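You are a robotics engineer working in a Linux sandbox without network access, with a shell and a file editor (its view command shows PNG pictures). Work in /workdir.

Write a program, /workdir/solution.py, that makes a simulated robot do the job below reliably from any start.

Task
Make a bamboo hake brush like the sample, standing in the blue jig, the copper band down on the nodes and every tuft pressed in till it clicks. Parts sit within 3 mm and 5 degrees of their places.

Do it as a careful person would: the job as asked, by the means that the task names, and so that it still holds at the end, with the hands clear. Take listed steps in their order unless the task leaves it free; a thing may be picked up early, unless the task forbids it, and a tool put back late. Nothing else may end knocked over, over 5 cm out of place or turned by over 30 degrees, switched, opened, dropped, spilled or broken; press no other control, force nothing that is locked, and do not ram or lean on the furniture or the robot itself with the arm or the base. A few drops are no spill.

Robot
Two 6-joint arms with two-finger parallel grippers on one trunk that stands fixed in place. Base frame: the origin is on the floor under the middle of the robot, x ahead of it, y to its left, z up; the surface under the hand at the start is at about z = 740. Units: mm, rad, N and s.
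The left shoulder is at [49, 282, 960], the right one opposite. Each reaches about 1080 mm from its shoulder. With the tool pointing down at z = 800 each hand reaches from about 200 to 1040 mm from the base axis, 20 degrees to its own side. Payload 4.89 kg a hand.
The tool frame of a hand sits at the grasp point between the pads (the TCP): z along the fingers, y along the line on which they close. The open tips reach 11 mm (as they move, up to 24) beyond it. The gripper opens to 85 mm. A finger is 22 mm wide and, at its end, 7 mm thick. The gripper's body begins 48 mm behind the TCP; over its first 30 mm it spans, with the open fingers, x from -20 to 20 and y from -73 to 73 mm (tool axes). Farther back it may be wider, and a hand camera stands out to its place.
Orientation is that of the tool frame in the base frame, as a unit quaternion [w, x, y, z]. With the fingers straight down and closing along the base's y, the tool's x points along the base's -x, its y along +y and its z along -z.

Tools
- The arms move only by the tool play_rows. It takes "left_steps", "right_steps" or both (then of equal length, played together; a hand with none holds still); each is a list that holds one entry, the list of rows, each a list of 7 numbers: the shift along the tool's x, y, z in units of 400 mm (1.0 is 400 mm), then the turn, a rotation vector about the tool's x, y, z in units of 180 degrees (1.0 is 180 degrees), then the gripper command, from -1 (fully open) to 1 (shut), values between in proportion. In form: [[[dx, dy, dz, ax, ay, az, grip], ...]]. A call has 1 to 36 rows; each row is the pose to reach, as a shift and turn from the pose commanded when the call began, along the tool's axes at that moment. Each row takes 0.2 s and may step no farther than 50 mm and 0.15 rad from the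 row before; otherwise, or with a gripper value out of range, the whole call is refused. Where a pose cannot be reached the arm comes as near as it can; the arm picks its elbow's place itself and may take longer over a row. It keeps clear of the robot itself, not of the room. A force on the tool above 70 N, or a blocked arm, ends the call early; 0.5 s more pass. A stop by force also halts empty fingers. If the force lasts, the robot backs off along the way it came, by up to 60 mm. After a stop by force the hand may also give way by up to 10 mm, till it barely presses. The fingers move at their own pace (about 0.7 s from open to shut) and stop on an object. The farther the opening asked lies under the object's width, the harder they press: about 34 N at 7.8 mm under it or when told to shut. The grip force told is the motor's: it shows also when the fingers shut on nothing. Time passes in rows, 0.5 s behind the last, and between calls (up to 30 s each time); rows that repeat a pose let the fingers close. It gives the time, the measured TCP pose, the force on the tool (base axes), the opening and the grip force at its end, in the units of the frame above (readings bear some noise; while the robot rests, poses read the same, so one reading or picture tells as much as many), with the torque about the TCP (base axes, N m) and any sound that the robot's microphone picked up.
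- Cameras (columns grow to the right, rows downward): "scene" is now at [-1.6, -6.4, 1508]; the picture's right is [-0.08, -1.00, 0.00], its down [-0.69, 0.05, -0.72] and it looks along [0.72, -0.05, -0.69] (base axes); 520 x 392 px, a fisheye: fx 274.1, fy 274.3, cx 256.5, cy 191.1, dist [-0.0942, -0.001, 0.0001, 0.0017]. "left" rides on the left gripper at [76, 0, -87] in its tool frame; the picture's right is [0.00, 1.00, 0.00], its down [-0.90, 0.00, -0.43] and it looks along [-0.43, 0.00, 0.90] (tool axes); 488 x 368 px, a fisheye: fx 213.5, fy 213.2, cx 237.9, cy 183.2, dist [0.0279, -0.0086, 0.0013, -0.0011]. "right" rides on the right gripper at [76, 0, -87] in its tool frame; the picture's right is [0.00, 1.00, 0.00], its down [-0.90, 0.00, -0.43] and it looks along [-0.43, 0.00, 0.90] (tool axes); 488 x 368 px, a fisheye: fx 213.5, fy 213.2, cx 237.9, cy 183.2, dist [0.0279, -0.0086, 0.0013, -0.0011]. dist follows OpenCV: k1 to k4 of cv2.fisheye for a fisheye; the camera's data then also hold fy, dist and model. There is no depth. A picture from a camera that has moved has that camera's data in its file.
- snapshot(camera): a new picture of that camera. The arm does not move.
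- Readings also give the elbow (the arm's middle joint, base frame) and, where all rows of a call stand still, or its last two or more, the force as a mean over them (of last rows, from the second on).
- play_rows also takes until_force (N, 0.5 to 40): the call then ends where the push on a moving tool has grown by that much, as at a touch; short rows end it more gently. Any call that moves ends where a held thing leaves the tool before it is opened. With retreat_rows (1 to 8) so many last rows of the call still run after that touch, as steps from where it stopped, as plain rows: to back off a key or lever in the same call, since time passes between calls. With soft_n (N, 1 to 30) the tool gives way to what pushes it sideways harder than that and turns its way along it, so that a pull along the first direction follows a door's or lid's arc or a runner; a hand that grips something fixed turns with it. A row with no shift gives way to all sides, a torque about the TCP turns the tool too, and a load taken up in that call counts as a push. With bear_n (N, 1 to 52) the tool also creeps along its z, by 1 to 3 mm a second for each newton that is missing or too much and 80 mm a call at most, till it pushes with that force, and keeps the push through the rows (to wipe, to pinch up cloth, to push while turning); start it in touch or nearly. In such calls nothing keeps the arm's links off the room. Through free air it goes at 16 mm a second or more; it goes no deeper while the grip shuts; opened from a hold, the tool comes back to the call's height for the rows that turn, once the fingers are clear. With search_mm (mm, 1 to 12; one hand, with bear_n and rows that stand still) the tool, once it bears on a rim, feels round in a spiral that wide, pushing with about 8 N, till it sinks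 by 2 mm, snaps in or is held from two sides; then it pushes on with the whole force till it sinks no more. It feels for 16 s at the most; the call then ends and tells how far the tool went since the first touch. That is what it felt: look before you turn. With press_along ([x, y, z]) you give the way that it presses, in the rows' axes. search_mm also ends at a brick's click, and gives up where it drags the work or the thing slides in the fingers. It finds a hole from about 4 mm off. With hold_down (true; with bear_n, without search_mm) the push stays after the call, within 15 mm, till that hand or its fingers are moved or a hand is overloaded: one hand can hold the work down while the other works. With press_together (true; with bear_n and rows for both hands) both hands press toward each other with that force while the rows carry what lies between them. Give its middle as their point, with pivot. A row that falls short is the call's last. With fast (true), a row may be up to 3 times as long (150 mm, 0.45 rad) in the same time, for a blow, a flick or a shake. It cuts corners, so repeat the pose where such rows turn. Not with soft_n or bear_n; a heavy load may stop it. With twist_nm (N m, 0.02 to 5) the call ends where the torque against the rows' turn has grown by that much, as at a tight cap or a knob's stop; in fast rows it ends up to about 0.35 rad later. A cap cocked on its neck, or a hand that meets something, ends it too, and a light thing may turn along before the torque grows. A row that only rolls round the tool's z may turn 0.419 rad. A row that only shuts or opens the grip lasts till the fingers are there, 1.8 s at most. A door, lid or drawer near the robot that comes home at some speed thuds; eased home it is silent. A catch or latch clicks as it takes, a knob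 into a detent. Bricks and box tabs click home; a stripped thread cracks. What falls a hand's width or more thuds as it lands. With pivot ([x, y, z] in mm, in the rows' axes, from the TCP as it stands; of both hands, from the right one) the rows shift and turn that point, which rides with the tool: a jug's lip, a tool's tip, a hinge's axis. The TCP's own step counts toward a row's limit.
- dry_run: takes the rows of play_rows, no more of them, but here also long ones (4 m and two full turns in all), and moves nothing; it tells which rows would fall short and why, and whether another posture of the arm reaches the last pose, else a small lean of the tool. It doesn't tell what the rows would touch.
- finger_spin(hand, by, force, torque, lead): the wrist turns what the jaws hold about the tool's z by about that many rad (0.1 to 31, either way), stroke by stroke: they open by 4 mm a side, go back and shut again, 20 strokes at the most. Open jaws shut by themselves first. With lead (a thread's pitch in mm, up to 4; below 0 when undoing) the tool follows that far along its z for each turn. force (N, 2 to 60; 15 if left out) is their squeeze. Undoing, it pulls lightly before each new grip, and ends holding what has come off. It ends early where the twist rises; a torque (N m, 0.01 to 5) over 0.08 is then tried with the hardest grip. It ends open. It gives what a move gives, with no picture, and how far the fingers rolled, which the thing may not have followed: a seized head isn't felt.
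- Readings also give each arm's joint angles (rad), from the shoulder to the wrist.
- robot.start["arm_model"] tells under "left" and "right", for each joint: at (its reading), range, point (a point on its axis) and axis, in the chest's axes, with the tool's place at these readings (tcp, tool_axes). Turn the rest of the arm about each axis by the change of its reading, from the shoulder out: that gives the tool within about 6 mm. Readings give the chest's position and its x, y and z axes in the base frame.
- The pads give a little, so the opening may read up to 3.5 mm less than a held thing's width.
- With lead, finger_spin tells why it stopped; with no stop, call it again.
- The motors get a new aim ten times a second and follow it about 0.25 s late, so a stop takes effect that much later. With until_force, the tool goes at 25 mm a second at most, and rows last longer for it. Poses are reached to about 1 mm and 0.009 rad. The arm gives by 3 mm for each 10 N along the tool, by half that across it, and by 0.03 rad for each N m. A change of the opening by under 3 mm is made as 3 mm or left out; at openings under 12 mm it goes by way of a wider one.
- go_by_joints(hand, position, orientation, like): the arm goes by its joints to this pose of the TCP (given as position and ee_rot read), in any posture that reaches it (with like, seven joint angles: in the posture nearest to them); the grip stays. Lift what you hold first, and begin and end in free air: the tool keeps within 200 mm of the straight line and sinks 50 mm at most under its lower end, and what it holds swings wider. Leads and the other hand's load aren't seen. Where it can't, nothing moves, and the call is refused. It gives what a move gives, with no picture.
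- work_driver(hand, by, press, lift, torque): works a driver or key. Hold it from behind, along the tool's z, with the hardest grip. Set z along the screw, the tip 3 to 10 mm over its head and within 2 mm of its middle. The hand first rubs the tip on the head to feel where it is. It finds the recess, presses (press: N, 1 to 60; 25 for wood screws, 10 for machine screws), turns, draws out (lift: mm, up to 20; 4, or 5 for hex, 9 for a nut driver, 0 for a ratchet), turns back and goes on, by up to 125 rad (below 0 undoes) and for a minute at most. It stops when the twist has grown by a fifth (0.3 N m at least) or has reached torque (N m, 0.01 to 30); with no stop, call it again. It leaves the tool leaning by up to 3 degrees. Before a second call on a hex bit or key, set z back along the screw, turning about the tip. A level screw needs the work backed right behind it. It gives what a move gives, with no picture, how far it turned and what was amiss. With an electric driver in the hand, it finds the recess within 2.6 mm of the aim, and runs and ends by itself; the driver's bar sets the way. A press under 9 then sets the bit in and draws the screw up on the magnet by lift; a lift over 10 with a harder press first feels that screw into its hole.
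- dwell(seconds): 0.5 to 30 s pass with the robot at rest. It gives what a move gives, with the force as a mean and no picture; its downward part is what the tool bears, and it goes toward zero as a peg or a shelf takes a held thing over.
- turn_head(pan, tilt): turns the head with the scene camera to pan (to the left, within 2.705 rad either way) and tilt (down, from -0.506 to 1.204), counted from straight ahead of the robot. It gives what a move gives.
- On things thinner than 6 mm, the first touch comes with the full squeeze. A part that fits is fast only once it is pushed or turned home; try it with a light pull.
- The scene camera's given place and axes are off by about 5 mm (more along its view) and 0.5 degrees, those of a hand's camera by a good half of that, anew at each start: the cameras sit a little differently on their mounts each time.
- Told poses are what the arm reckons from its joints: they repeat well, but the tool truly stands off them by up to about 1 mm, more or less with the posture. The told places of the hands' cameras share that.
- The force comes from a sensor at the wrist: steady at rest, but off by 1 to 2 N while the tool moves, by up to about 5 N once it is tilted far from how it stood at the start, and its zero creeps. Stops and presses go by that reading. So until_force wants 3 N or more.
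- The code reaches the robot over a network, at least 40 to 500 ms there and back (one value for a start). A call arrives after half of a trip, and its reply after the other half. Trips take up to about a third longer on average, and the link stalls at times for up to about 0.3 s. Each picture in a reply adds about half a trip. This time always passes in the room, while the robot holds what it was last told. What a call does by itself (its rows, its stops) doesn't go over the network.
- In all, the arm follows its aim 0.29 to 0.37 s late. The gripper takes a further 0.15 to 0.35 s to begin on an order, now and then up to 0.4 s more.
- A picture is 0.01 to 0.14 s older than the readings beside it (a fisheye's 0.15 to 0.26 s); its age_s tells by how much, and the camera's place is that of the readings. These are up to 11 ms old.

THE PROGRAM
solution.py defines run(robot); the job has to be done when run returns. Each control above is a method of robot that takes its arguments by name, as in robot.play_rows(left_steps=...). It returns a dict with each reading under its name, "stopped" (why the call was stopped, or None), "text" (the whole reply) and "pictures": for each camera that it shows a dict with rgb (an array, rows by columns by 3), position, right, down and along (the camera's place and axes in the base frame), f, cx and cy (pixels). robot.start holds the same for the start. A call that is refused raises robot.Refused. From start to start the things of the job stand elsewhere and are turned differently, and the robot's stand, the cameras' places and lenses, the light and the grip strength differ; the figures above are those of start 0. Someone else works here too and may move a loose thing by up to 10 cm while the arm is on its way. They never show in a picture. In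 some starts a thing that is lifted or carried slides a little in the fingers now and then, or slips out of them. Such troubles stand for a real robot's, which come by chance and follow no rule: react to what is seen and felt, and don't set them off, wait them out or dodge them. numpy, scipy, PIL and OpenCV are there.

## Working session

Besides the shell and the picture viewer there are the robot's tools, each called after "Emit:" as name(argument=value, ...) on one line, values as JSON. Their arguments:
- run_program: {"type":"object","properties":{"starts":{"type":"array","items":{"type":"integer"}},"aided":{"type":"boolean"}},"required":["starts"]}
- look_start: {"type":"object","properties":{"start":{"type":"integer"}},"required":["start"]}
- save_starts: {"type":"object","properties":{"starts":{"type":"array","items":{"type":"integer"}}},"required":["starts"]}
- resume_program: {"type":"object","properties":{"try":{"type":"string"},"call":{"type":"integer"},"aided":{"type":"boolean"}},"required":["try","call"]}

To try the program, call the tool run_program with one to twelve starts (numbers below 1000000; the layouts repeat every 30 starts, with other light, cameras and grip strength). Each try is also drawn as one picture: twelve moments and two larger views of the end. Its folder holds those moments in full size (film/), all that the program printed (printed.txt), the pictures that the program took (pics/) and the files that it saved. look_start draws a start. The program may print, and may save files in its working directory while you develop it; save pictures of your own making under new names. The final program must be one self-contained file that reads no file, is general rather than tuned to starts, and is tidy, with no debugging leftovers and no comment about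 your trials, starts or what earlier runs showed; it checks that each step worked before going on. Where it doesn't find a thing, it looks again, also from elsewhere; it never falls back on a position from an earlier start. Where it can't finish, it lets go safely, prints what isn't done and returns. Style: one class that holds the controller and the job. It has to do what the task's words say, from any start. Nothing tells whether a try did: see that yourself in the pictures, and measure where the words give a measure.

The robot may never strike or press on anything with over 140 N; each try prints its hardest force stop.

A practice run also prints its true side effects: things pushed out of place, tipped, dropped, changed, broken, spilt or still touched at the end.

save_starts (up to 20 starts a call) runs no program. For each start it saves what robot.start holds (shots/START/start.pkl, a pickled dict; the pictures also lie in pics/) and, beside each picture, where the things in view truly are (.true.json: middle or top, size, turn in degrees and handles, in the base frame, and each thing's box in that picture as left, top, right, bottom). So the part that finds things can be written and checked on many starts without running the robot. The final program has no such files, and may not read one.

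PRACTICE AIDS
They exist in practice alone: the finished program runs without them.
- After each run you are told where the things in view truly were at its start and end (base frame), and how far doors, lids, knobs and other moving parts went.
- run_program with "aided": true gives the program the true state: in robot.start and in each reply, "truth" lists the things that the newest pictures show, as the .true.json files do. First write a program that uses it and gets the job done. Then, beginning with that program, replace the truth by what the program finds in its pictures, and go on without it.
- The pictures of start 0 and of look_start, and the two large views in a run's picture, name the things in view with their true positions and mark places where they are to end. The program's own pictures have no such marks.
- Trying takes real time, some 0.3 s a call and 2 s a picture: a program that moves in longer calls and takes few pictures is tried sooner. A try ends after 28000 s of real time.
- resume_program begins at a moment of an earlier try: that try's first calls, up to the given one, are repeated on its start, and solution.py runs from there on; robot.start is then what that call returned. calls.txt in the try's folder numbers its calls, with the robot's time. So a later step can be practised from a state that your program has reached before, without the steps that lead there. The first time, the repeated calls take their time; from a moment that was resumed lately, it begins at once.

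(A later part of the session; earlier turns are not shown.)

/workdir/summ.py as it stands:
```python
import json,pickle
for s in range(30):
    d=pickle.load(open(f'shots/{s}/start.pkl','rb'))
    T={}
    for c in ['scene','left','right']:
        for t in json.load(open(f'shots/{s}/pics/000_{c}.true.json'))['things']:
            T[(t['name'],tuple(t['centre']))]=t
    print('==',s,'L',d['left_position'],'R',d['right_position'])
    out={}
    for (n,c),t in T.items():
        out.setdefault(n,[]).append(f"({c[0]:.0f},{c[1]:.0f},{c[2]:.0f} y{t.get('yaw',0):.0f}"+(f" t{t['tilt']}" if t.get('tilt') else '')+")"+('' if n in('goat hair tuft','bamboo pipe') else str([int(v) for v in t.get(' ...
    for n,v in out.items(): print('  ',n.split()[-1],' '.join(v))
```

View /workdir/v/a.png

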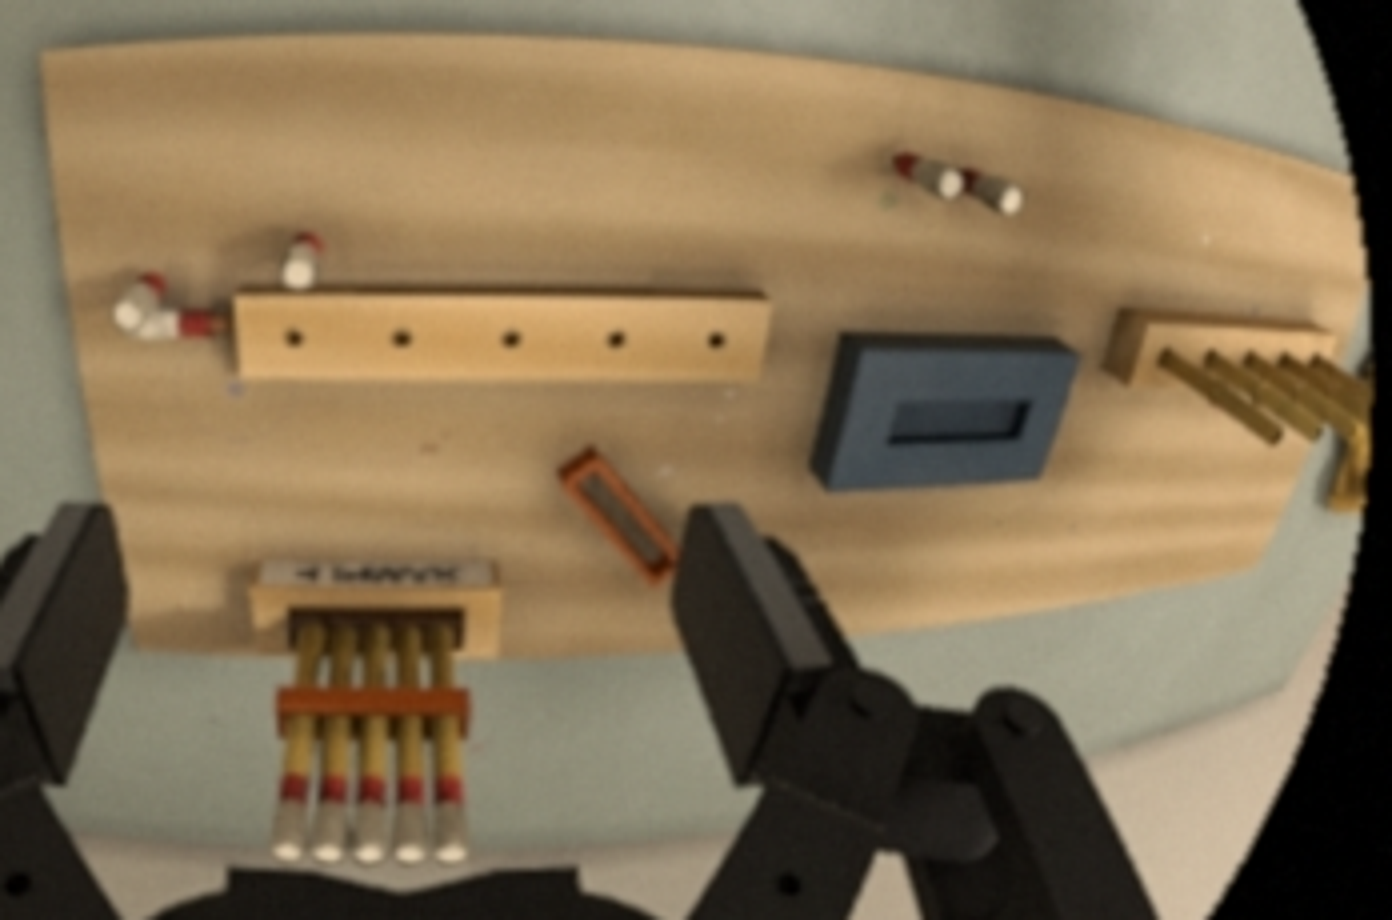

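View /workdir/v/b.png

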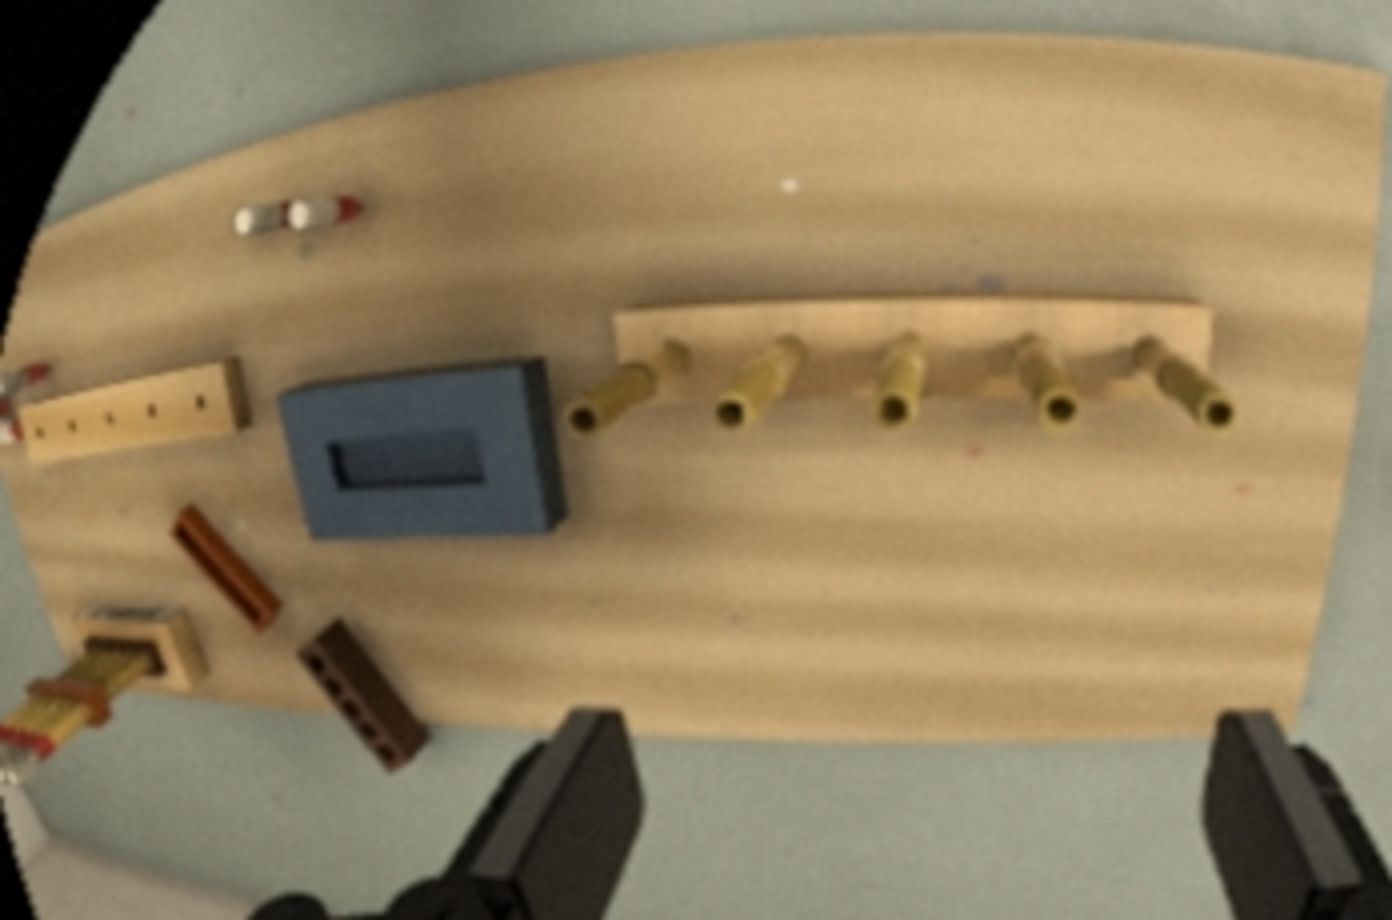

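View /workdir/v/c.png

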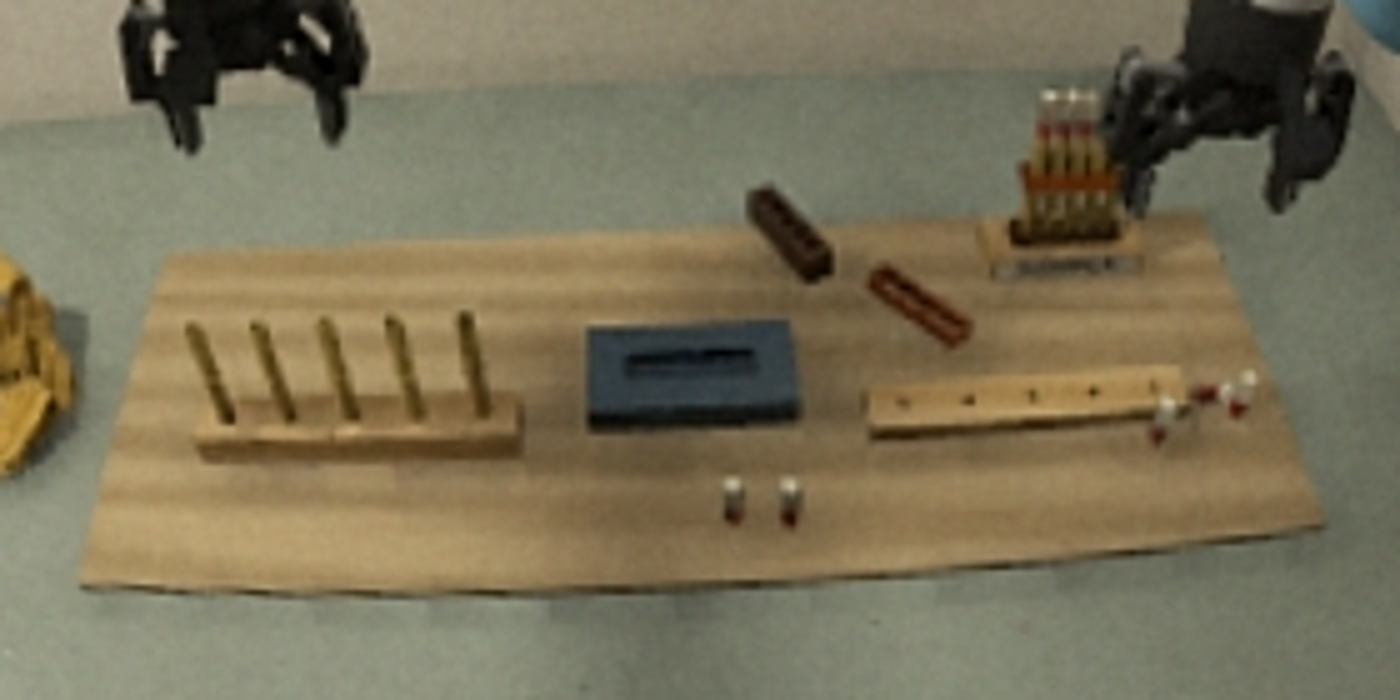

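```bash
cd /workdir; python3 summ.py | tail -n +150; cat > rel.py <<'E'
import json,pickle,numpy as np
import matplotlib
E
python3 -c "import matplotlib; print(matplotlib.__version__)"; pip list 2>/dev/null
```

```text
== 18 L [647.1, 244.9, 1035.4] R [716.0, -260.7, 998.6]
   bar (761,67,763 y-97)[92, 24, 28]
   pipe (610,325,813 y-90) (610,277,813 y-90) (610,229,813 y-90) (610,181,813 y-90) (610,133,813 y-90)
   band (682,-218,756 y-37)[90, 23, 15]
   tuft (562,-67,773 y-50) (610,-211,780 y-90) (591,-107,756 y176 t88) (577,-403,773 y-79) (610,-355,780 y-90)
   brush (770,-320,835 y-90)[92, 24, 164]
   jig (650,-15,762 y-90)[150, 80, 26]
   board (650,-15,758 y-90)[900, 340, 37]
   smock (689,582,772 y0)[]
== 19 L [549.0, 257.0, 1033.6] R [586.9, -177.0, 1032.7]
   bar (779,130,763 y-84)[92, 24, 28]
   pipe (710,325,813 y-90) (710,277,813 y-90) (710,229,813 y-90) (710,181,813 y-90) (710,133,813 y-90)
   band (870,114,756 y-90)[90, 23, 15]
   tuft (645,-74,773 y-166) (710,-211,780 y-90) (681,-78,773 y48) (710,-427,773 y71) (710,-355,780 y-90)
   jig (750,-15,762 y-90)[150, 80, 26]
   board (750,-15,758 y-90)[900, 340, 37]
   brush (870,-320,835 y-90)[92, 24, 164]
== 20 L [670.5, 427.7, 1082.8] R [514.6, -223.0, 1075.5]
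   bar (870,176,763 y-143)[92, 24, 28]
   pipe (710,375,813 y-90) (710,327,813 y-90) (710,279,813 y-90) (710,231,813 y-90) (710,183,813 y-90)
   band (854,-88,756 y-19)[90, 23, 15]
   tuft (633,-18,773 y-119) (619,-55,773 y156) (653,-52,773 y-118) (710,-257,780 y-90) (703,-352,773 y-166)
   smock (789,632,772 y0)[]
   brush (870,-270,835 y-90)[92, 24, 164]
== 21 L [542.1, 143.3, 1079.8] R [640.5, -339.6, 1027.8]
   bar (792,20,763 y88)[92, 24, 28]
   pipe (610,225,813 y-90) (610,177,813 y-90) (610,129,813 y-90) (610,81,813 y-90) (610,33,813 y-90)
   band (776,-214,756 y-146)[90, 23, 15]
   tuft (527,-141,773 y67) (589,-140,773 y11) (610,-359,780 y-90) (589,-541,773 y172) (579,-468,773 y113)
   brush (770,-420,835 y-90)[92, 24, 164]
   jig (650,-115,762 y-90)[150, 80, 26]
   board (650,-115,758 y-90)[900, 340, 37]
== 22 L [672.4, 238.6, 1010.2] R [671.4, -300.6, 1066.4]
   bar (818,31,763 y-179)[92, 24, 28]
   pipe (660,225,813 y-90) (660,177,813 y-90) (660,129,813 y-90) (660,81,813 y-90) (660,33,813 y-90)
   band (854,-30,756 y-10)[90, 23, 15]
   tuft (568,-139,773 y168) (625,-181,773 y110) (660,-359,780 y-90) (654,-503,773 y39) (660,-455,780 y-90)
   brush (820,-420,835 y-90)[92, 24, 164]
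   smock (739,482,772 y0)[]
   jig (700,-115,762 y-90)[150, 80, 26]
   board (700,-115,758 y-90)[900, 340, 37]
== 23 L [573.2, 163.2, 1003.3] R [549.2, -280.2, 1101.7]
   bar (819,114,763 y-40)[92, 24, 28]
   pipe (610,325,813 y-90) (610,277,813 y-90) (610,229,813 y-90) (610,181,813 y-90) (610,133,813 y-90)
   band (781,-158,756 y-40)[90, 23, 15]
   tuft (573,-95,773 y-149) (518,-56,773 y-157) (610,-259,780 y-90) (607,-126,773 y140) (605,-395,773 y138)
   jig (650,-15,762 y-90)[150, 80, 26]
   board (650,-15,758 y-90)[900, 340, 37]
   brush (770,-320,835 y-90)[92, 24, 164]
== 24 L [669.6, 200.2, 1026.1] R [619.8, -335.8, 1072.4]
   bar (868,-65,763 y-94)[92, 24, 28]
   pipe (660,275,813 y-90) (660,227,813 y-90) (660,179,813 y-90) (660,131,813 y-90) (660,83,813 y-90)
   band (800,-13,756 y-87)[90, 23, 15]
   tuft (601,-90,773 y-2) (657,-176,773 y-37) (660,-309,780 y-90) (628,-381,773 y-122) (654,-462,773 y98)
   brush (820,-370,835 y-90)[92, 24, 164]
   jig (700,-65,762 y-90)[150, 80, 26]
   board (700,-65,758 y-90)[900, 340, 37]
   smock (739,532,772 y0)[]
== 25 L [659.9, 363.6, 1010.6] R [556.3, -72.4, 1048.4]
   bar (796,270,763 y93)[92, 24, 28]
   pipe (610,425,813 y-90) (610,377,813 y-90) (610,329,813 y-90) (610,281,813 y-90) (610,233,813 y-90)
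   band (737,-48,756 y176)[90, 23, 15]
   tuft (579,-275,773 y85) (562,53,773 y-86) (599,-8,756 y-177 t88) (610,-207,780 y-90) (609,-335,773 y-177)
   jig (650,85,762 y-90)[150, 80, 26]
   brush (770,-220,835 y-90)[92, 24, 164]
   board (650,85,758 y-90)[900, 340, 37]
   smock (689,682,772 y0)[]
== 26 L [675.4, 313.4, 1076.9] R [619.9, -271.1, 994.3]
   bar (848,139,763 y-111)[92, 24, 28]
   pipe (660,275,813 y-90) (660,227,813 y-90) (660,179,813 y-90) (660,131,813 y-90) (660,83,813 y-90)
   band (815,-207,756 y4)[90, 23, 15]
   tuft (596,-90,773 y-97) (637,-104,756 y15 t88) (594,-152,773 y28) (626,-429,773 y114) (655,-157,756 y13 t88)
   brush (820,-370,835 y-90)[92, 24, 164]
   jig (700,-65,762 y-90)[150, 80, 26]
   board (700,-65,758 y-90)[900, 340, 37]
   smock (739,532,772 y0)[]
== 27 L [696.1, 306.3, 1038.0] R [665.2, -306.8, 1058.3]
   bar (724,89,763 y90)[92, 24, 28]
   pipe (610,425,813 y-90) (610,377,813 y-90) (610,329,813 y-90) (610,281,813 y-90) (610,233,813 y-90)
   band (730,-99,756 y83)[90, 23, 15]
   tuft (564,56,773 y110) (610,-111,780 y-90) (576,-316,773 y-141) (574,-235,773 y-123) (610,-255,780 y-90)
   brush (770,-220,835 y-90)[92, 24, 164]
   jig (650,85,762 y-90)[150, 80, 26]
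   board (650,85,758 y-90)[900, 340, 37]
== 28 L [536.4, 164.0, 1082.2] R [597.1, -318.4, 1075.1]
   bar (769,-216,763 y-14)[92, 24, 28]
   pipe (610,275,813 y-90) (610,227,813 y-90) (610,179,813 y-90) (610,131,813 y-90) (610,83,813 y-90)
   band (664,-198,756 y121)[90, 23, 15]
   tuft (610,-213,780 y-90) (610,-261,780 y-90) (578,-133,773 y-116) (610,-357,780 y-90) (579,-452,773 y-142)
   brush (770,-370,835 y-90)[92, 24, 164]
   jig (650,-65,762 y-90)[150, 80, 26]
   board (650,-65,758 y-90)[900, 340, 37]
== 29 L [523.2, 201.0, 1056.9] R [662.0, -332.1, 1099.9]
   bar (730,137,763 y-68)[92, 24, 28]
   pipe (660,275,813 y-90) (660,227,813 y-90) (660,179,813 y-90) (660,131,813 y-90) (660,83,813 y-90)
   band (833,-170,756 y163)[90, 23, 15]
   tuft (604,-89,773 y117) (661,-494,773 y150) (660,-309,780 y-90) (660,-357,780 y-90) (660,-405,780 y-90)
   brush (820,-370,835 y-90)[92, 24, 164]
   jig (700,-65,762 y-90)[150, 80, 26]
   board (700,-65,758 y-90)[900, 340, 37]Traceback (most recent call last):
  File "<string>", line 1, in <module>
    import matplotlib; print(matplotlib.__version__)
    ^^^^^^^^^^^^^^^^^
ModuleNotFoundError: No module named 'matplotlib'
```

```bash
cd /workdir; python3 -c "
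from PIL import Image
W=Image.new('RGB',(488*4,368*3))
for i,s in enumerate([1,2,3,6,7,8,9,12,17,21,24,28]):
    W.paste(Image.open(f'shots/{s}/pics/000_right.png'),((i%4)*488,(i//4)*368))
W.save('v/a.png')
"
```

```text
(no output)
```

View /workdir/v/a.png

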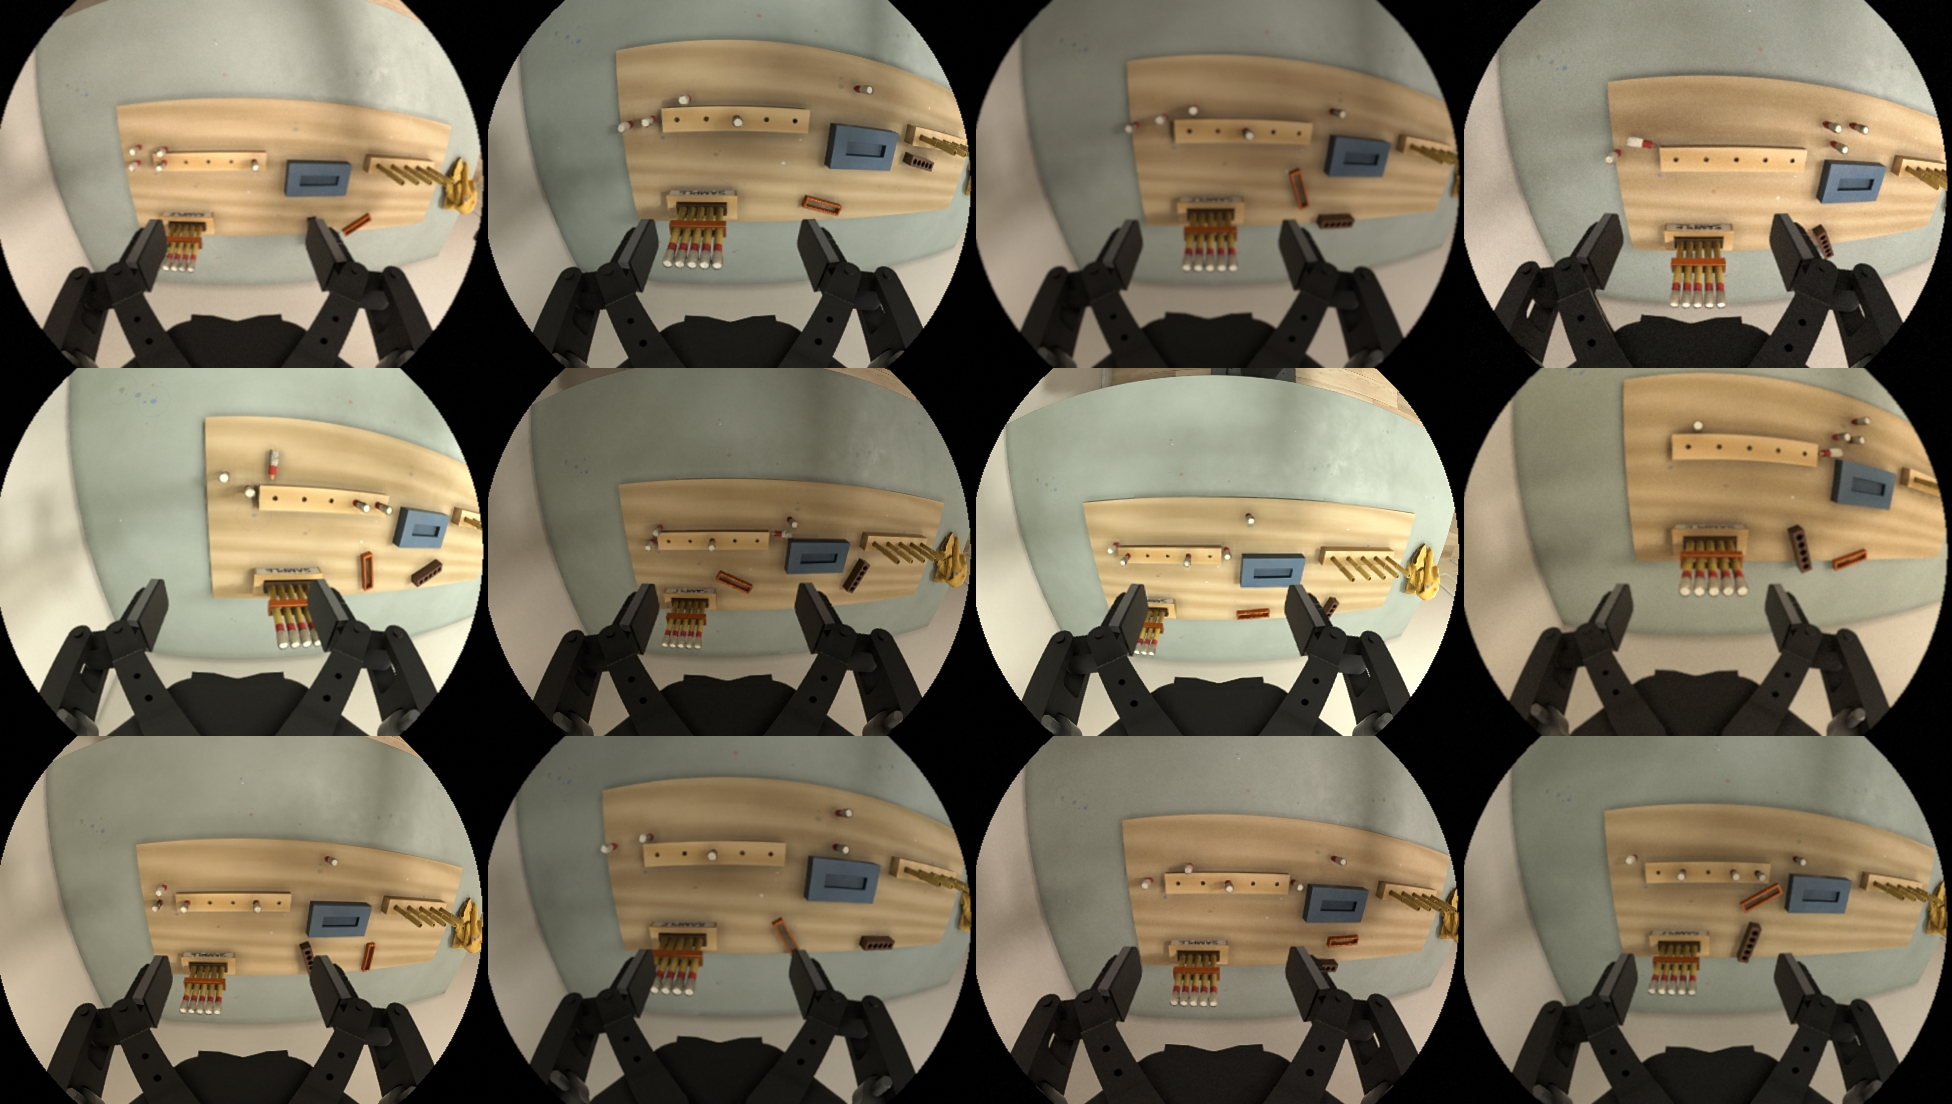

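```bash
cd /workdir; mkdir -p dev; cat > dev/base.py <<'E'
import time, pickle
import numpy as np
from scipy.spatial.transform import Rotation as Rot

DOWN = np.diag([-1.0, 1.0, -1.0])
def rz(a): return Rot.from_rotvec([0, 0, a]).as_matrix()
def ry(a): return Rot.from_rotvec([0, a, 0]).as_matrix()
def rx(a): return Rot.from_rotvec([a, 0, 0]).as_matrix()
def q2m(q): return Rot.from_quat([q[1], q[2], q[3], q[0]]).as_matrix()
D = np.pi / 180

class Ctl:
    def __init__(self, robot):
        self.r = robot
        self.last = robot.start
        self.cmd = {h: self.pose(h) for h in ('left', 'right')}
        self.grip = {h: 1 - 2 * min(85, self.last[h + '_grip_width']) / 85 for h in ('left', 'right')}
        self.log = []
    def pose(self, h):
        return np.array(self.last[h + '_position'], float), q2m(self.last[h + '_ee_rot'])
    def rows(self, h, way, step=45, turn=0.14):
        p0, R0 = self.cmd[h]
        out = []
        pa, Ra = p0, R0
        for p, R in way:
            rv = Rot.from_matrix(Ra.T @ R).as_rotvec()
            n = max(1, int(np.ceil(max(np.linalg.norm(p - pa) / step, np.linalg.norm(rv) / turn))))
            for k in range(1, n + 1):
                out.append((pa + (p - pa) * k / n, Ra @ Rot.from_rotvec(rv * k / n).as_matrix()))
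            pa, Ra = p, R
        return out
    def play(self, h, poses, **kw):
        while poses:
            part, poses = poses[:20], poses[20:]
            p0, R0 = self.cmd[h]
            rows = [list(map(float, np.r_[R0.T @ (p - p0) / 400, Rot.from_matrix(R0.T @ R).as_rotvec() / np.pi, self.grip[h]])) for p, R in part]
            t = time.time()
            self.last = self.r.play_rows(**{h + '_steps': [rows]}, **kw)
            self.cmd[h] = part[-1]
            if self.last['stopped'] or kw:
                self.cmd[h] = self.pose(h)
                break
        return self.last
    def go(self, h, p, R=None, width=None, step=45, hold=1, **kw):
        if R is None: R = self.cmd[h][1]
        if width is not None: self.grip[h] = float(np.clip(1 - 2 * width / 85, -1, 1))
        ps = self.rows(h, [(np.array(p, float), R)], step)
        return self.play(h, ps + [ps[-1]] * hold, **kw)
    def snap(self, cam, tag=''):
        r = self.r.snapshot(camera=cam)
        self.log.append((tag, cam, r))
        return r
    def show(self, h, tag=''):
        p, R = self.pose(h); pc, Rc = self.cmd[h]
        print(tag, 't', self.last['time'], 'p', p, 'err', np.round(p - pc, 1), np.round(Rot.from_matrix(R @ Rc.T).as_rotvec() / D, 2), 'F', self.last[h + '_ft_force'], 'w', self.last[h + '_grip_width'], self.last[h + '_grip_force'], 'stop', self.last['stopped'], 'pics', list(self.last.get('pictures', {})))
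    def save(self):
        pickle.dump(self.log, open('log.pkl', 'wb'))

CAMP = np.array([76., 0, -87]); CAMA = np.array([-0.43, 0, 0.9]) / np.hypot(.43, .9)
def look_pose(target, R, dist):
    return np.array(target, float) - R @ (CAMP + CAMA * dist)
E
cat > dev/e1.py <<'E'
def run(robot):
    c = Ctl(robot)
    h = 'right'
    c.go(h, [700, -320, 1020]); c.show(h); print(c.last['text']); print(c.last.keys())
    # sample from the front; the tool points ahead and down with the camera underneath
    c.go(h, [700, -320, 960]); c.show(h); r = c.snap(h, 'sample'); print(r['text']); print(r.keys())
    R = ry(-40 * D) @ DOWN
    c.go(h, [720, -320, 960], R); c.show(h); c.snap(h, 'sample2')
    c.go(h, [700, -320, 920], R); c.show(h); c.snap(h, 'sample3')
    c.go(h, [700, -320, 880], R); c.show(h); c.snap(h, 'sample4')
    c.go(h, [650, -320, 980], DOWN)
    c.go(h, [640, -410, 900], DOWN); c.show(h); c.snap(h, 'tuft')
    c.go(h, [640, -410, 825], DOWN); c.show(h); c.snap(h, 'tuft2')
    c.go(h, [640, -410, 900], DOWN)
    c.go(h, [640, -192, 900], DOWN)
    c.go(h, [775, -192, 810], DOWN); c.show(h); c.snap(h, 'band')
    c.go(h, [860, -99, 810], DOWN); c.show(h); c.snap(h, 'bar')
    c.go(h, [720, -15, 810], DOWN); c.show(h); c.snap(h, 'jig')
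    c.go(h, [650, -200, 950], DOWN)
    h = 'left'
    c.go(h, [680, 229, 900], DOWN); c.show(h); c.snap(h, 'pipes')
    c.go(h, [560, 229, 960], DOWN)
    c.go(h, [560, 229, 900], R); c.show(h); c.snap(h, 'pipes2')
    c.go(h, [560, 229, 860], R); c.show(h); c.snap(h, 'pipes3')
    c.save()
E
cat dev/base.py dev/e1.py > solution.py
```

```text
(no output)
```

Emit:
run_program(starts=[0], aided=true)

```text
start 0: the program ran to its end; ended at 30 s after 30 calls; force stops 0; side effects: none; picture: runs/004_start0/film.png
truly, at the start (base frame, mm): walnut butt bar middle [794.0, -99.0, 763.0], turned -153.0 degrees; bamboo pipe middle [610.0, 325.0, 813.0], turned -90.0 degrees; bamboo pipe middle [610.0, 277.0, 813.0], turned -90.0 degrees; bamboo pipe middle [610.0, 229.0, 813.0], turned -90.0 degrees; bamboo pipe middle [610.0, 181.0, 813.0], turned -90.0 degrees; bamboo pipe middle [610.0, 133.0, 813.0], turned -90.0 degrees; copper band middle [714.0, -192.0, 756.0], turned -139.0 degrees; goat hair tuft middle [570.0, -348.0, 773.0], turned 123.0 degrees; goat hair tuft middle [527.0, -37.0, 773.0], turned -169.0 degrees; goat hair tuft middle [523.0, -74.0, 773.0], turned -157.0 degrees; goat hair tuft middle [606.0, -410.0, 756.0], turned -10.0 degrees; goat hair tuft middle [587.0, -419.0, 773.0], turned 93.0 degrees; bamboo sample brush middle [770.0, -320.0, 835.0], turned -90.0 degrees; iron brush jig middle [650.0, -15.0, 762.0], turned -90.0 degrees; brush parts board middle [650.0, -15.0, 758.0], turned -90.0 degrees; yellow painting smock middle [689.0, 582.0, 772.0], its own corners (two of the hem, then the upper outer ends) [[684.0, 661.0, 741.0], [694.0, 589.0, 741.0], [591.0, 533.0, 741.0], [766.0, 637.0, 741.0]], the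 middle of its top edge [667.0, 499.0, 745.0], 20% lying open
truly, at the end (base frame, mm): walnut butt bar middle [794.0, -99.0, 763.0], turned -153.0 degrees; bamboo pipe middle [610.0, 325.0, 813.0], turned -90.0 degrees; bamboo pipe middle [610.0, 277.0, 813.0], turned -90.0 degrees; bamboo pipe middle [610.0, 229.0, 813.0], turned -90.0 degrees; bamboo pipe middle [610.0, 181.0, 813.0], turned -90.0 degrees; bamboo pipe middle [610.0, 133.0, 813.0], turned -90.0 degrees; copper band middle [714.0, -192.0, 756.0], turned -139.0 degrees; goat hair tuft middle [570.0, -348.0, 773.0], turned 123.0 degrees; goat hair tuft middle [527.0, -37.0, 773.0], turned -169.0 degrees; goat hair tuft middle [523.0, -74.0, 773.0], turned -157.0 degrees; goat hair tuft middle [606.0, -410.0, 756.0], turned -10.0 degrees; goat hair tuft middle [587.0, -419.0, 773.0], turned 93.0 degrees; bamboo sample brush middle [770.0, -320.0, 835.0], turned -90.0 degrees; iron brush jig middle [650.0, -15.0, 762.0], turned -90.0 degrees; brush parts board middle [650.0, -15.0, 758.0], turned -90.0 degrees; yellow painting smock middle [689.0, 582.0, 772.0], its own corners (two of the hem, then the upper outer ends) [[684.0, 661.0, 741.0], [694.0, 589.0, 741.0], [591.0, 533.0, 741.0], [766.0, 637.0, 741.0]], the middle of its top edge [667.0, 499.0, 745.0], 20% lying open
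04, 1.841, 1.571, 0.079]
left_elbow: [159.0, 404.9, 1373.1]
right_position: [700.4, -320.0, 1019.8]
right_ee_rot: [-0.001, 0.0, 1.0, 0.0]
right_ft_force: [-0.3, 0.2, -0.1]
right_wrist_torque: [-0.03, -0.05, 0.0]
right_grip_width: 85.2
right_grip_force: 0.3
right_joint angles: [-0.054, 0.37, 0.0, 1.443, 1.812, 1.571, -0.052]
right_elbow: [214.1, -421.1, 1356.1]
right joints allow a turn about the tool's z of: [2.967, -2.967]
chest position: [0.0, -0.1, 960.1]
chest axes: [[1.0, 0.0001, 0.0001], [-0.0001, 1.0, 0.0], [-0.0001, 0.0, 1.0]]
head pan, tilt: [-0.077, 0.768]
dict_keys(['stopped', 'text', 'time', 'left_position', 'left_ee_rot', 'left_ft_force', 'left_wrist_torque', 'left_grip_width', 'left_grip_force', 'left_joint angles', 'left_elbow', 'right_position', 'right_ee_rot', 'right_ft_force', 'right_wrist_torque', 'right_grip_width', 'right_grip_force', 'right_joint angles', 'right_elbow', "right joints allow a turn about the tool's z of", 'chest position', 'chest axes', 'head pan, tilt', 'truth', 'pictures'])
 t 3.0 p [ 699.9 -320.3  959.9] err [-0.1 -0.3 -0.1] [0. 0. 0.] F [0.4, 0.6, -0.6] w 85.2 0.1 stop None pics []
taken
dict_keys(['stopped', 'text', 'taken', 'truth', 'pictures'])
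 t 5.1 p [ 720.4 -320.7  960.1] err [ 0.4 -0.7  0.1] [-0.11 -0.13 -0.04] F [1.4, 1.6, 1.7] w 85.2 0.0 stop None pics []
 t 6.4 p [ 699.8 -320.1  920.4] err [-0.2 -0.1  0.4] [-0.11 -0.13 -0.04] F [1.5, 1.3, 2.4] w 85.2 0.1 stop None pics []
 t 7.7 p [ 699.8 -320.2  880.2] err [-0.2 -0.2  0.2] [-0.11 -0.13 -0.04] F [1.4, 1.3, 2.2] w 85.2 0.0 stop None pics []
 t 11.3 p [ 640.2 -410.   900.4] err [0.2 0.  0.4] [ 0.11  0.   -0.  ] F [0.8, 0.3, -0.4] w 85.2 0.1 stop None pics []
 t 12.8 p [ 640.1 -410.   825.3] err [0.1 0.  0.3] [0. 0. 0.] F [0.6, -0.2, -0.3] w 85.2 0.0 stop None pics []
 t 17.9 p [ 775.2 -192.3  809.6] err [ 0.2 -0.3 -0.4] [0. 0. 0.] F [0.4, -0.3, -0.3] w 85.2 0.1 stop None pics []
 t 19.6 p [859.8 -99.1 809.7] err [-0.2 -0.1 -0.3] [-0.   -0.    0.11] F [0.4, -0.4, -0.1] w 85.2 0.1 stop None pics []
 t 21.4 p [720.4 -15.1 810.1] err [ 0.4 -0.1  0.1] [ 0.   -0.11  0.  ] F [0.9, -0.2, -0.7] w 85.2 0.1 stop None pics []
 t 25.4 p [679.8 228.5 899.9] err [-0.2 -0.5 -0.1] [0. 0. 0.] F [-0.5, -0.7, -0.3] w 85.2 0.1 stop None pics []
 t 29.0 p [560.3 229.1 900.8] err [0.3 0.1 0.8] [-0.04 -0.13  0.11] F [-0.2, -1.9, 0.0] w 85.2 0.1 stop None pics []
 t 30.3 p [560.  228.9 860.1] err [ 0.  -0.1  0.1] [-0.04 -0.13  0.11] F [0.6, -1.6, -0.4] w 85.2 0.0 stop None pics []
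```

```bash
cd /workdir; ls runs/004_start0 runs/004_start0/*/; cat runs/004_start0/calls.txt | cut -c1-200| head -10; cat > dev/mont.py <<'E'
import sys
from PIL import Image, ImageDraw
def mont(files,out,cols=3,scale=1.0,crop=None):
    ims=[]
    for f in files:
        im=Image.open(f).convert('RGB') if isinstance(f,str) else Image.fromarray(f)
        if crop: im=im.crop(crop)
        im=im.resize((int(im.width*scale),int(im.height*scale)),Image.BICUBIC)
        if isinstance(f,str): ImageDraw.Draw(im).text((3,3),f.split('/')[-1],fill=(255,255,0))
        ims.append(im)
    w=max(i.width for i in ims);h=max(i.height for i in ims)
    W=Image.new('RGB',(w*cols,h*((len(ims)+cols-1)//cols)))
    for k,im in enumerate(ims): W.paste(im,((k%cols)*w,(k//cols)*h))
    W.save(out)
if __name__=='__main__':
    mont(sys.argv[4:],sys.argv[1],int(sys.argv[2]),float(sys.argv[3]))
E
python3 dev/mont.py v/a.png 4 1 runs/004_start0/pics/*.png
```

```text
runs/004_start0:
calls.txt
film
film.png
log.pkl
pics
printed.txt
solution.py

runs/004_start0/film/:
00_0s.png
01_5s.png
02_5s.png
03_11s.png
04_11s.png
05_18s.png
06_18s.png
07_24s.png
08_24s.png
09_29s.png
10_29s.png
11_30s.png

runs/004_start0/pics/:
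000_left.json
000_left.png
000_right.json
000_right.png
000_scene.json
000_scene.png
003_right.json
003_right.png
006_right.json
006_right.png
008_right.json
008_right.png
010_right.json
010_right.png
014_right.json
014_right.png
016_right.json
016_right.png
021_right.json
021_right.png
023_right.json
023_right.png
025_right.json
025_right.png
029_left.json
029_left.png
033_left.json
033_left.png
035_left.json
035_left.png
1 1.7 s play_rows
2 3.0 s play_rows
3 3.1 s snapshot
4 5.1 s play_rows
5 5.2 s snapshot
6 6.4 s play_rows
7 6.5 s snapshot
8 7.7 s play_rows
9 7.8 s snapshot
10 9.8 s play_rows
```

View /workdir/v/a.png

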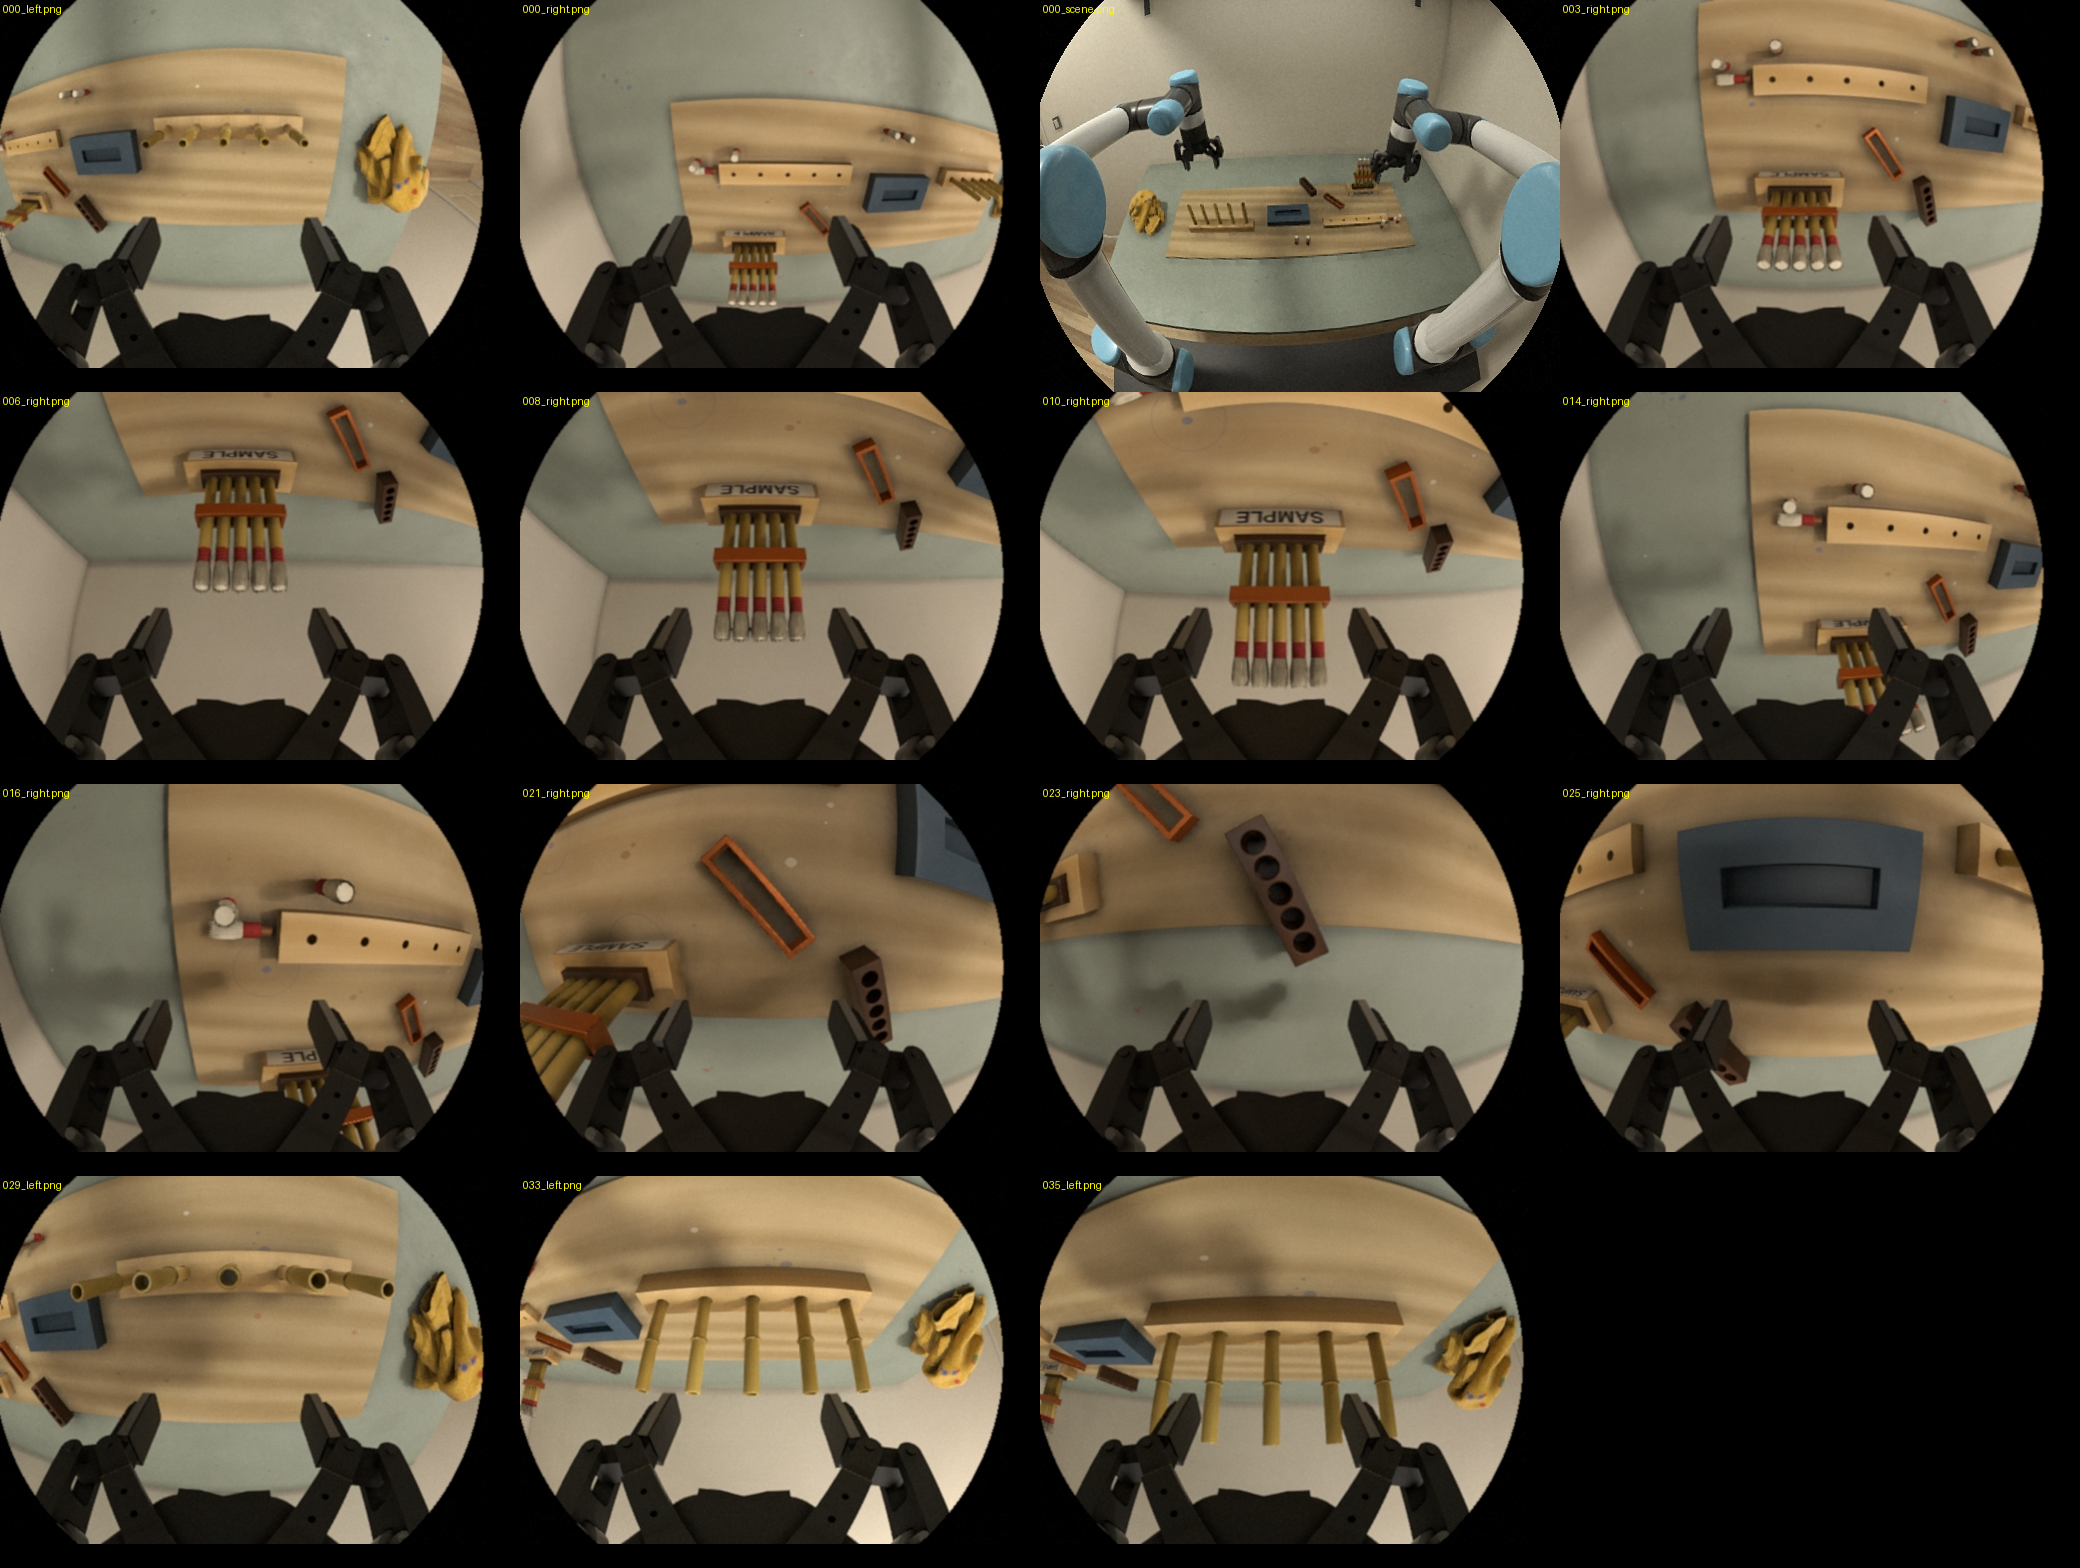

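```bash
cd /workdir; cat > dev/cam.py <<'E'
import numpy as np, cv2, json
from PIL import Image
def loadpic(path):
    d=json.load(open(path[:-4]+'.json')); d={k:(np.array(v) if isinstance(v,list) else v) for k,v in d.items()}
    d['rgb']=np.array(Image.open(path).convert('RGB')); return d
def project(c,P):
    q=(np.asarray(P,float)-c['position'])@np.array([c['right'],c['down'],c['along']]).T
    r=np.hypot(q[...,0],q[...,1]); th=np.arctan2(r,q[...,2]); k=c['dist']; t2=th*th
    td=th*(1+t2*(k[0]+t2*(k[1]+t2*(k[2]+t2*k[3]))))/np.maximum(r,1e-9)
    return np.stack([c['cx']+c['f']*td*q[...,0],c['cy']+c['fy']*td*q[...,1]],-1)
def rect(c,o,a,b,ra,rb,s=8,grid=10):
    A,B=np.meshgrid(np.arange(-ra*s,ra*s+1)/s,np.arange(-rb*s,rb*s+1)/s)
    uv=project(c,np.array(o,float)+A[...,None]*np.array(a,float)+B[...,None]*np.array(b,float)).astype(np.float32)
    im=cv2.remap(c['rgb'],uv[...,0],uv[...,1],cv2.INTER_CUBIC)
    if grid:
        ov=im.copy()
        for g in range(-200,201,grid):
            col=(0,255,255) if g else (0,255,0)
            cv2.line(ov,(int((g+ra)*s),0),(int((g+ra)*s),im.shape[0]),col,1); cv2.line(ov,(0,int((g+rb)*s)),(im.shape[1],int((g+rb)*s)),col,1)
        im=cv2.addWeighted(im,.7,ov,.3,0)
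    return im
def gam(im,g=0.6): return (255*(im/255.)**g).astype(np.uint8)
E
cat > dev/m1.py <<'E'
import sys; sys.path.insert(0,'dev')
from cam import *; from mont import mont
P='runs/004_start0/pics/'
def ax(y): y=np.radians(y); return [np.cos(y),np.sin(y),0],[-np.sin(y),np.cos(y),0]
ims=[gam(rect(loadpic(P+'023_right.png'),[794,-99,777],*ax(-153),55,25)),
 gam(rect(loadpic(P+'021_right.png'),[714,-192,764],*ax(-139),55,25)),
 gam(rect(loadpic(P+'025_right.png'),[650,-15,775],*ax(90),55,25)),
 gam(rect(loadpic(P+'016_right.png'),[606,-410,756],*ax(90),55,25)),
 gam(rect(loadpic(P+'010_right.png'),[770,-320,865],[0,1,0],[0,0,-1],55,60)),
 gam(rect(loadpic(P+'035_left.png'),[610,229,823],[0,1,0],[0,0,-1],55,60)),
]
mont(ims[:4],'v/a.png',2); mont(ims[4:],'v/b.png',2)
E
python3 dev/m1.py; python3 -c "
import pickle
L=pickle.load(open('runs/004_start0/log.pkl','rb'))
print(L[0][2]['truth'][:3]); print(L[0][2]['taken'])"
```

```text
[{'name': 'walnut butt bar', 'centre': [794.0, -99.0, 763.0], 'size': [92.0, 24.0, 28.0], 'yaw': -153.0, 'tilt': 0, 'foot_top_z': [749.0, 777.0]}, {'name': 'bamboo pipe', 'centre': [610.0, 325.0, 813.0], 'size': [16.0, 16.0, 120.0], 'yaw': -90.0, 'tilt': 0, 'foot_top_z': [753.0, 873.0]}, {'name': 'bamboo pipe', 'centre': [610.0, 277.0, 813.0], 'size': [16.0, 16.0, 120.0], 'yaw': -90.0, 'tilt': 0, 'foot_top_z': [753.0, 873.0]}]
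```

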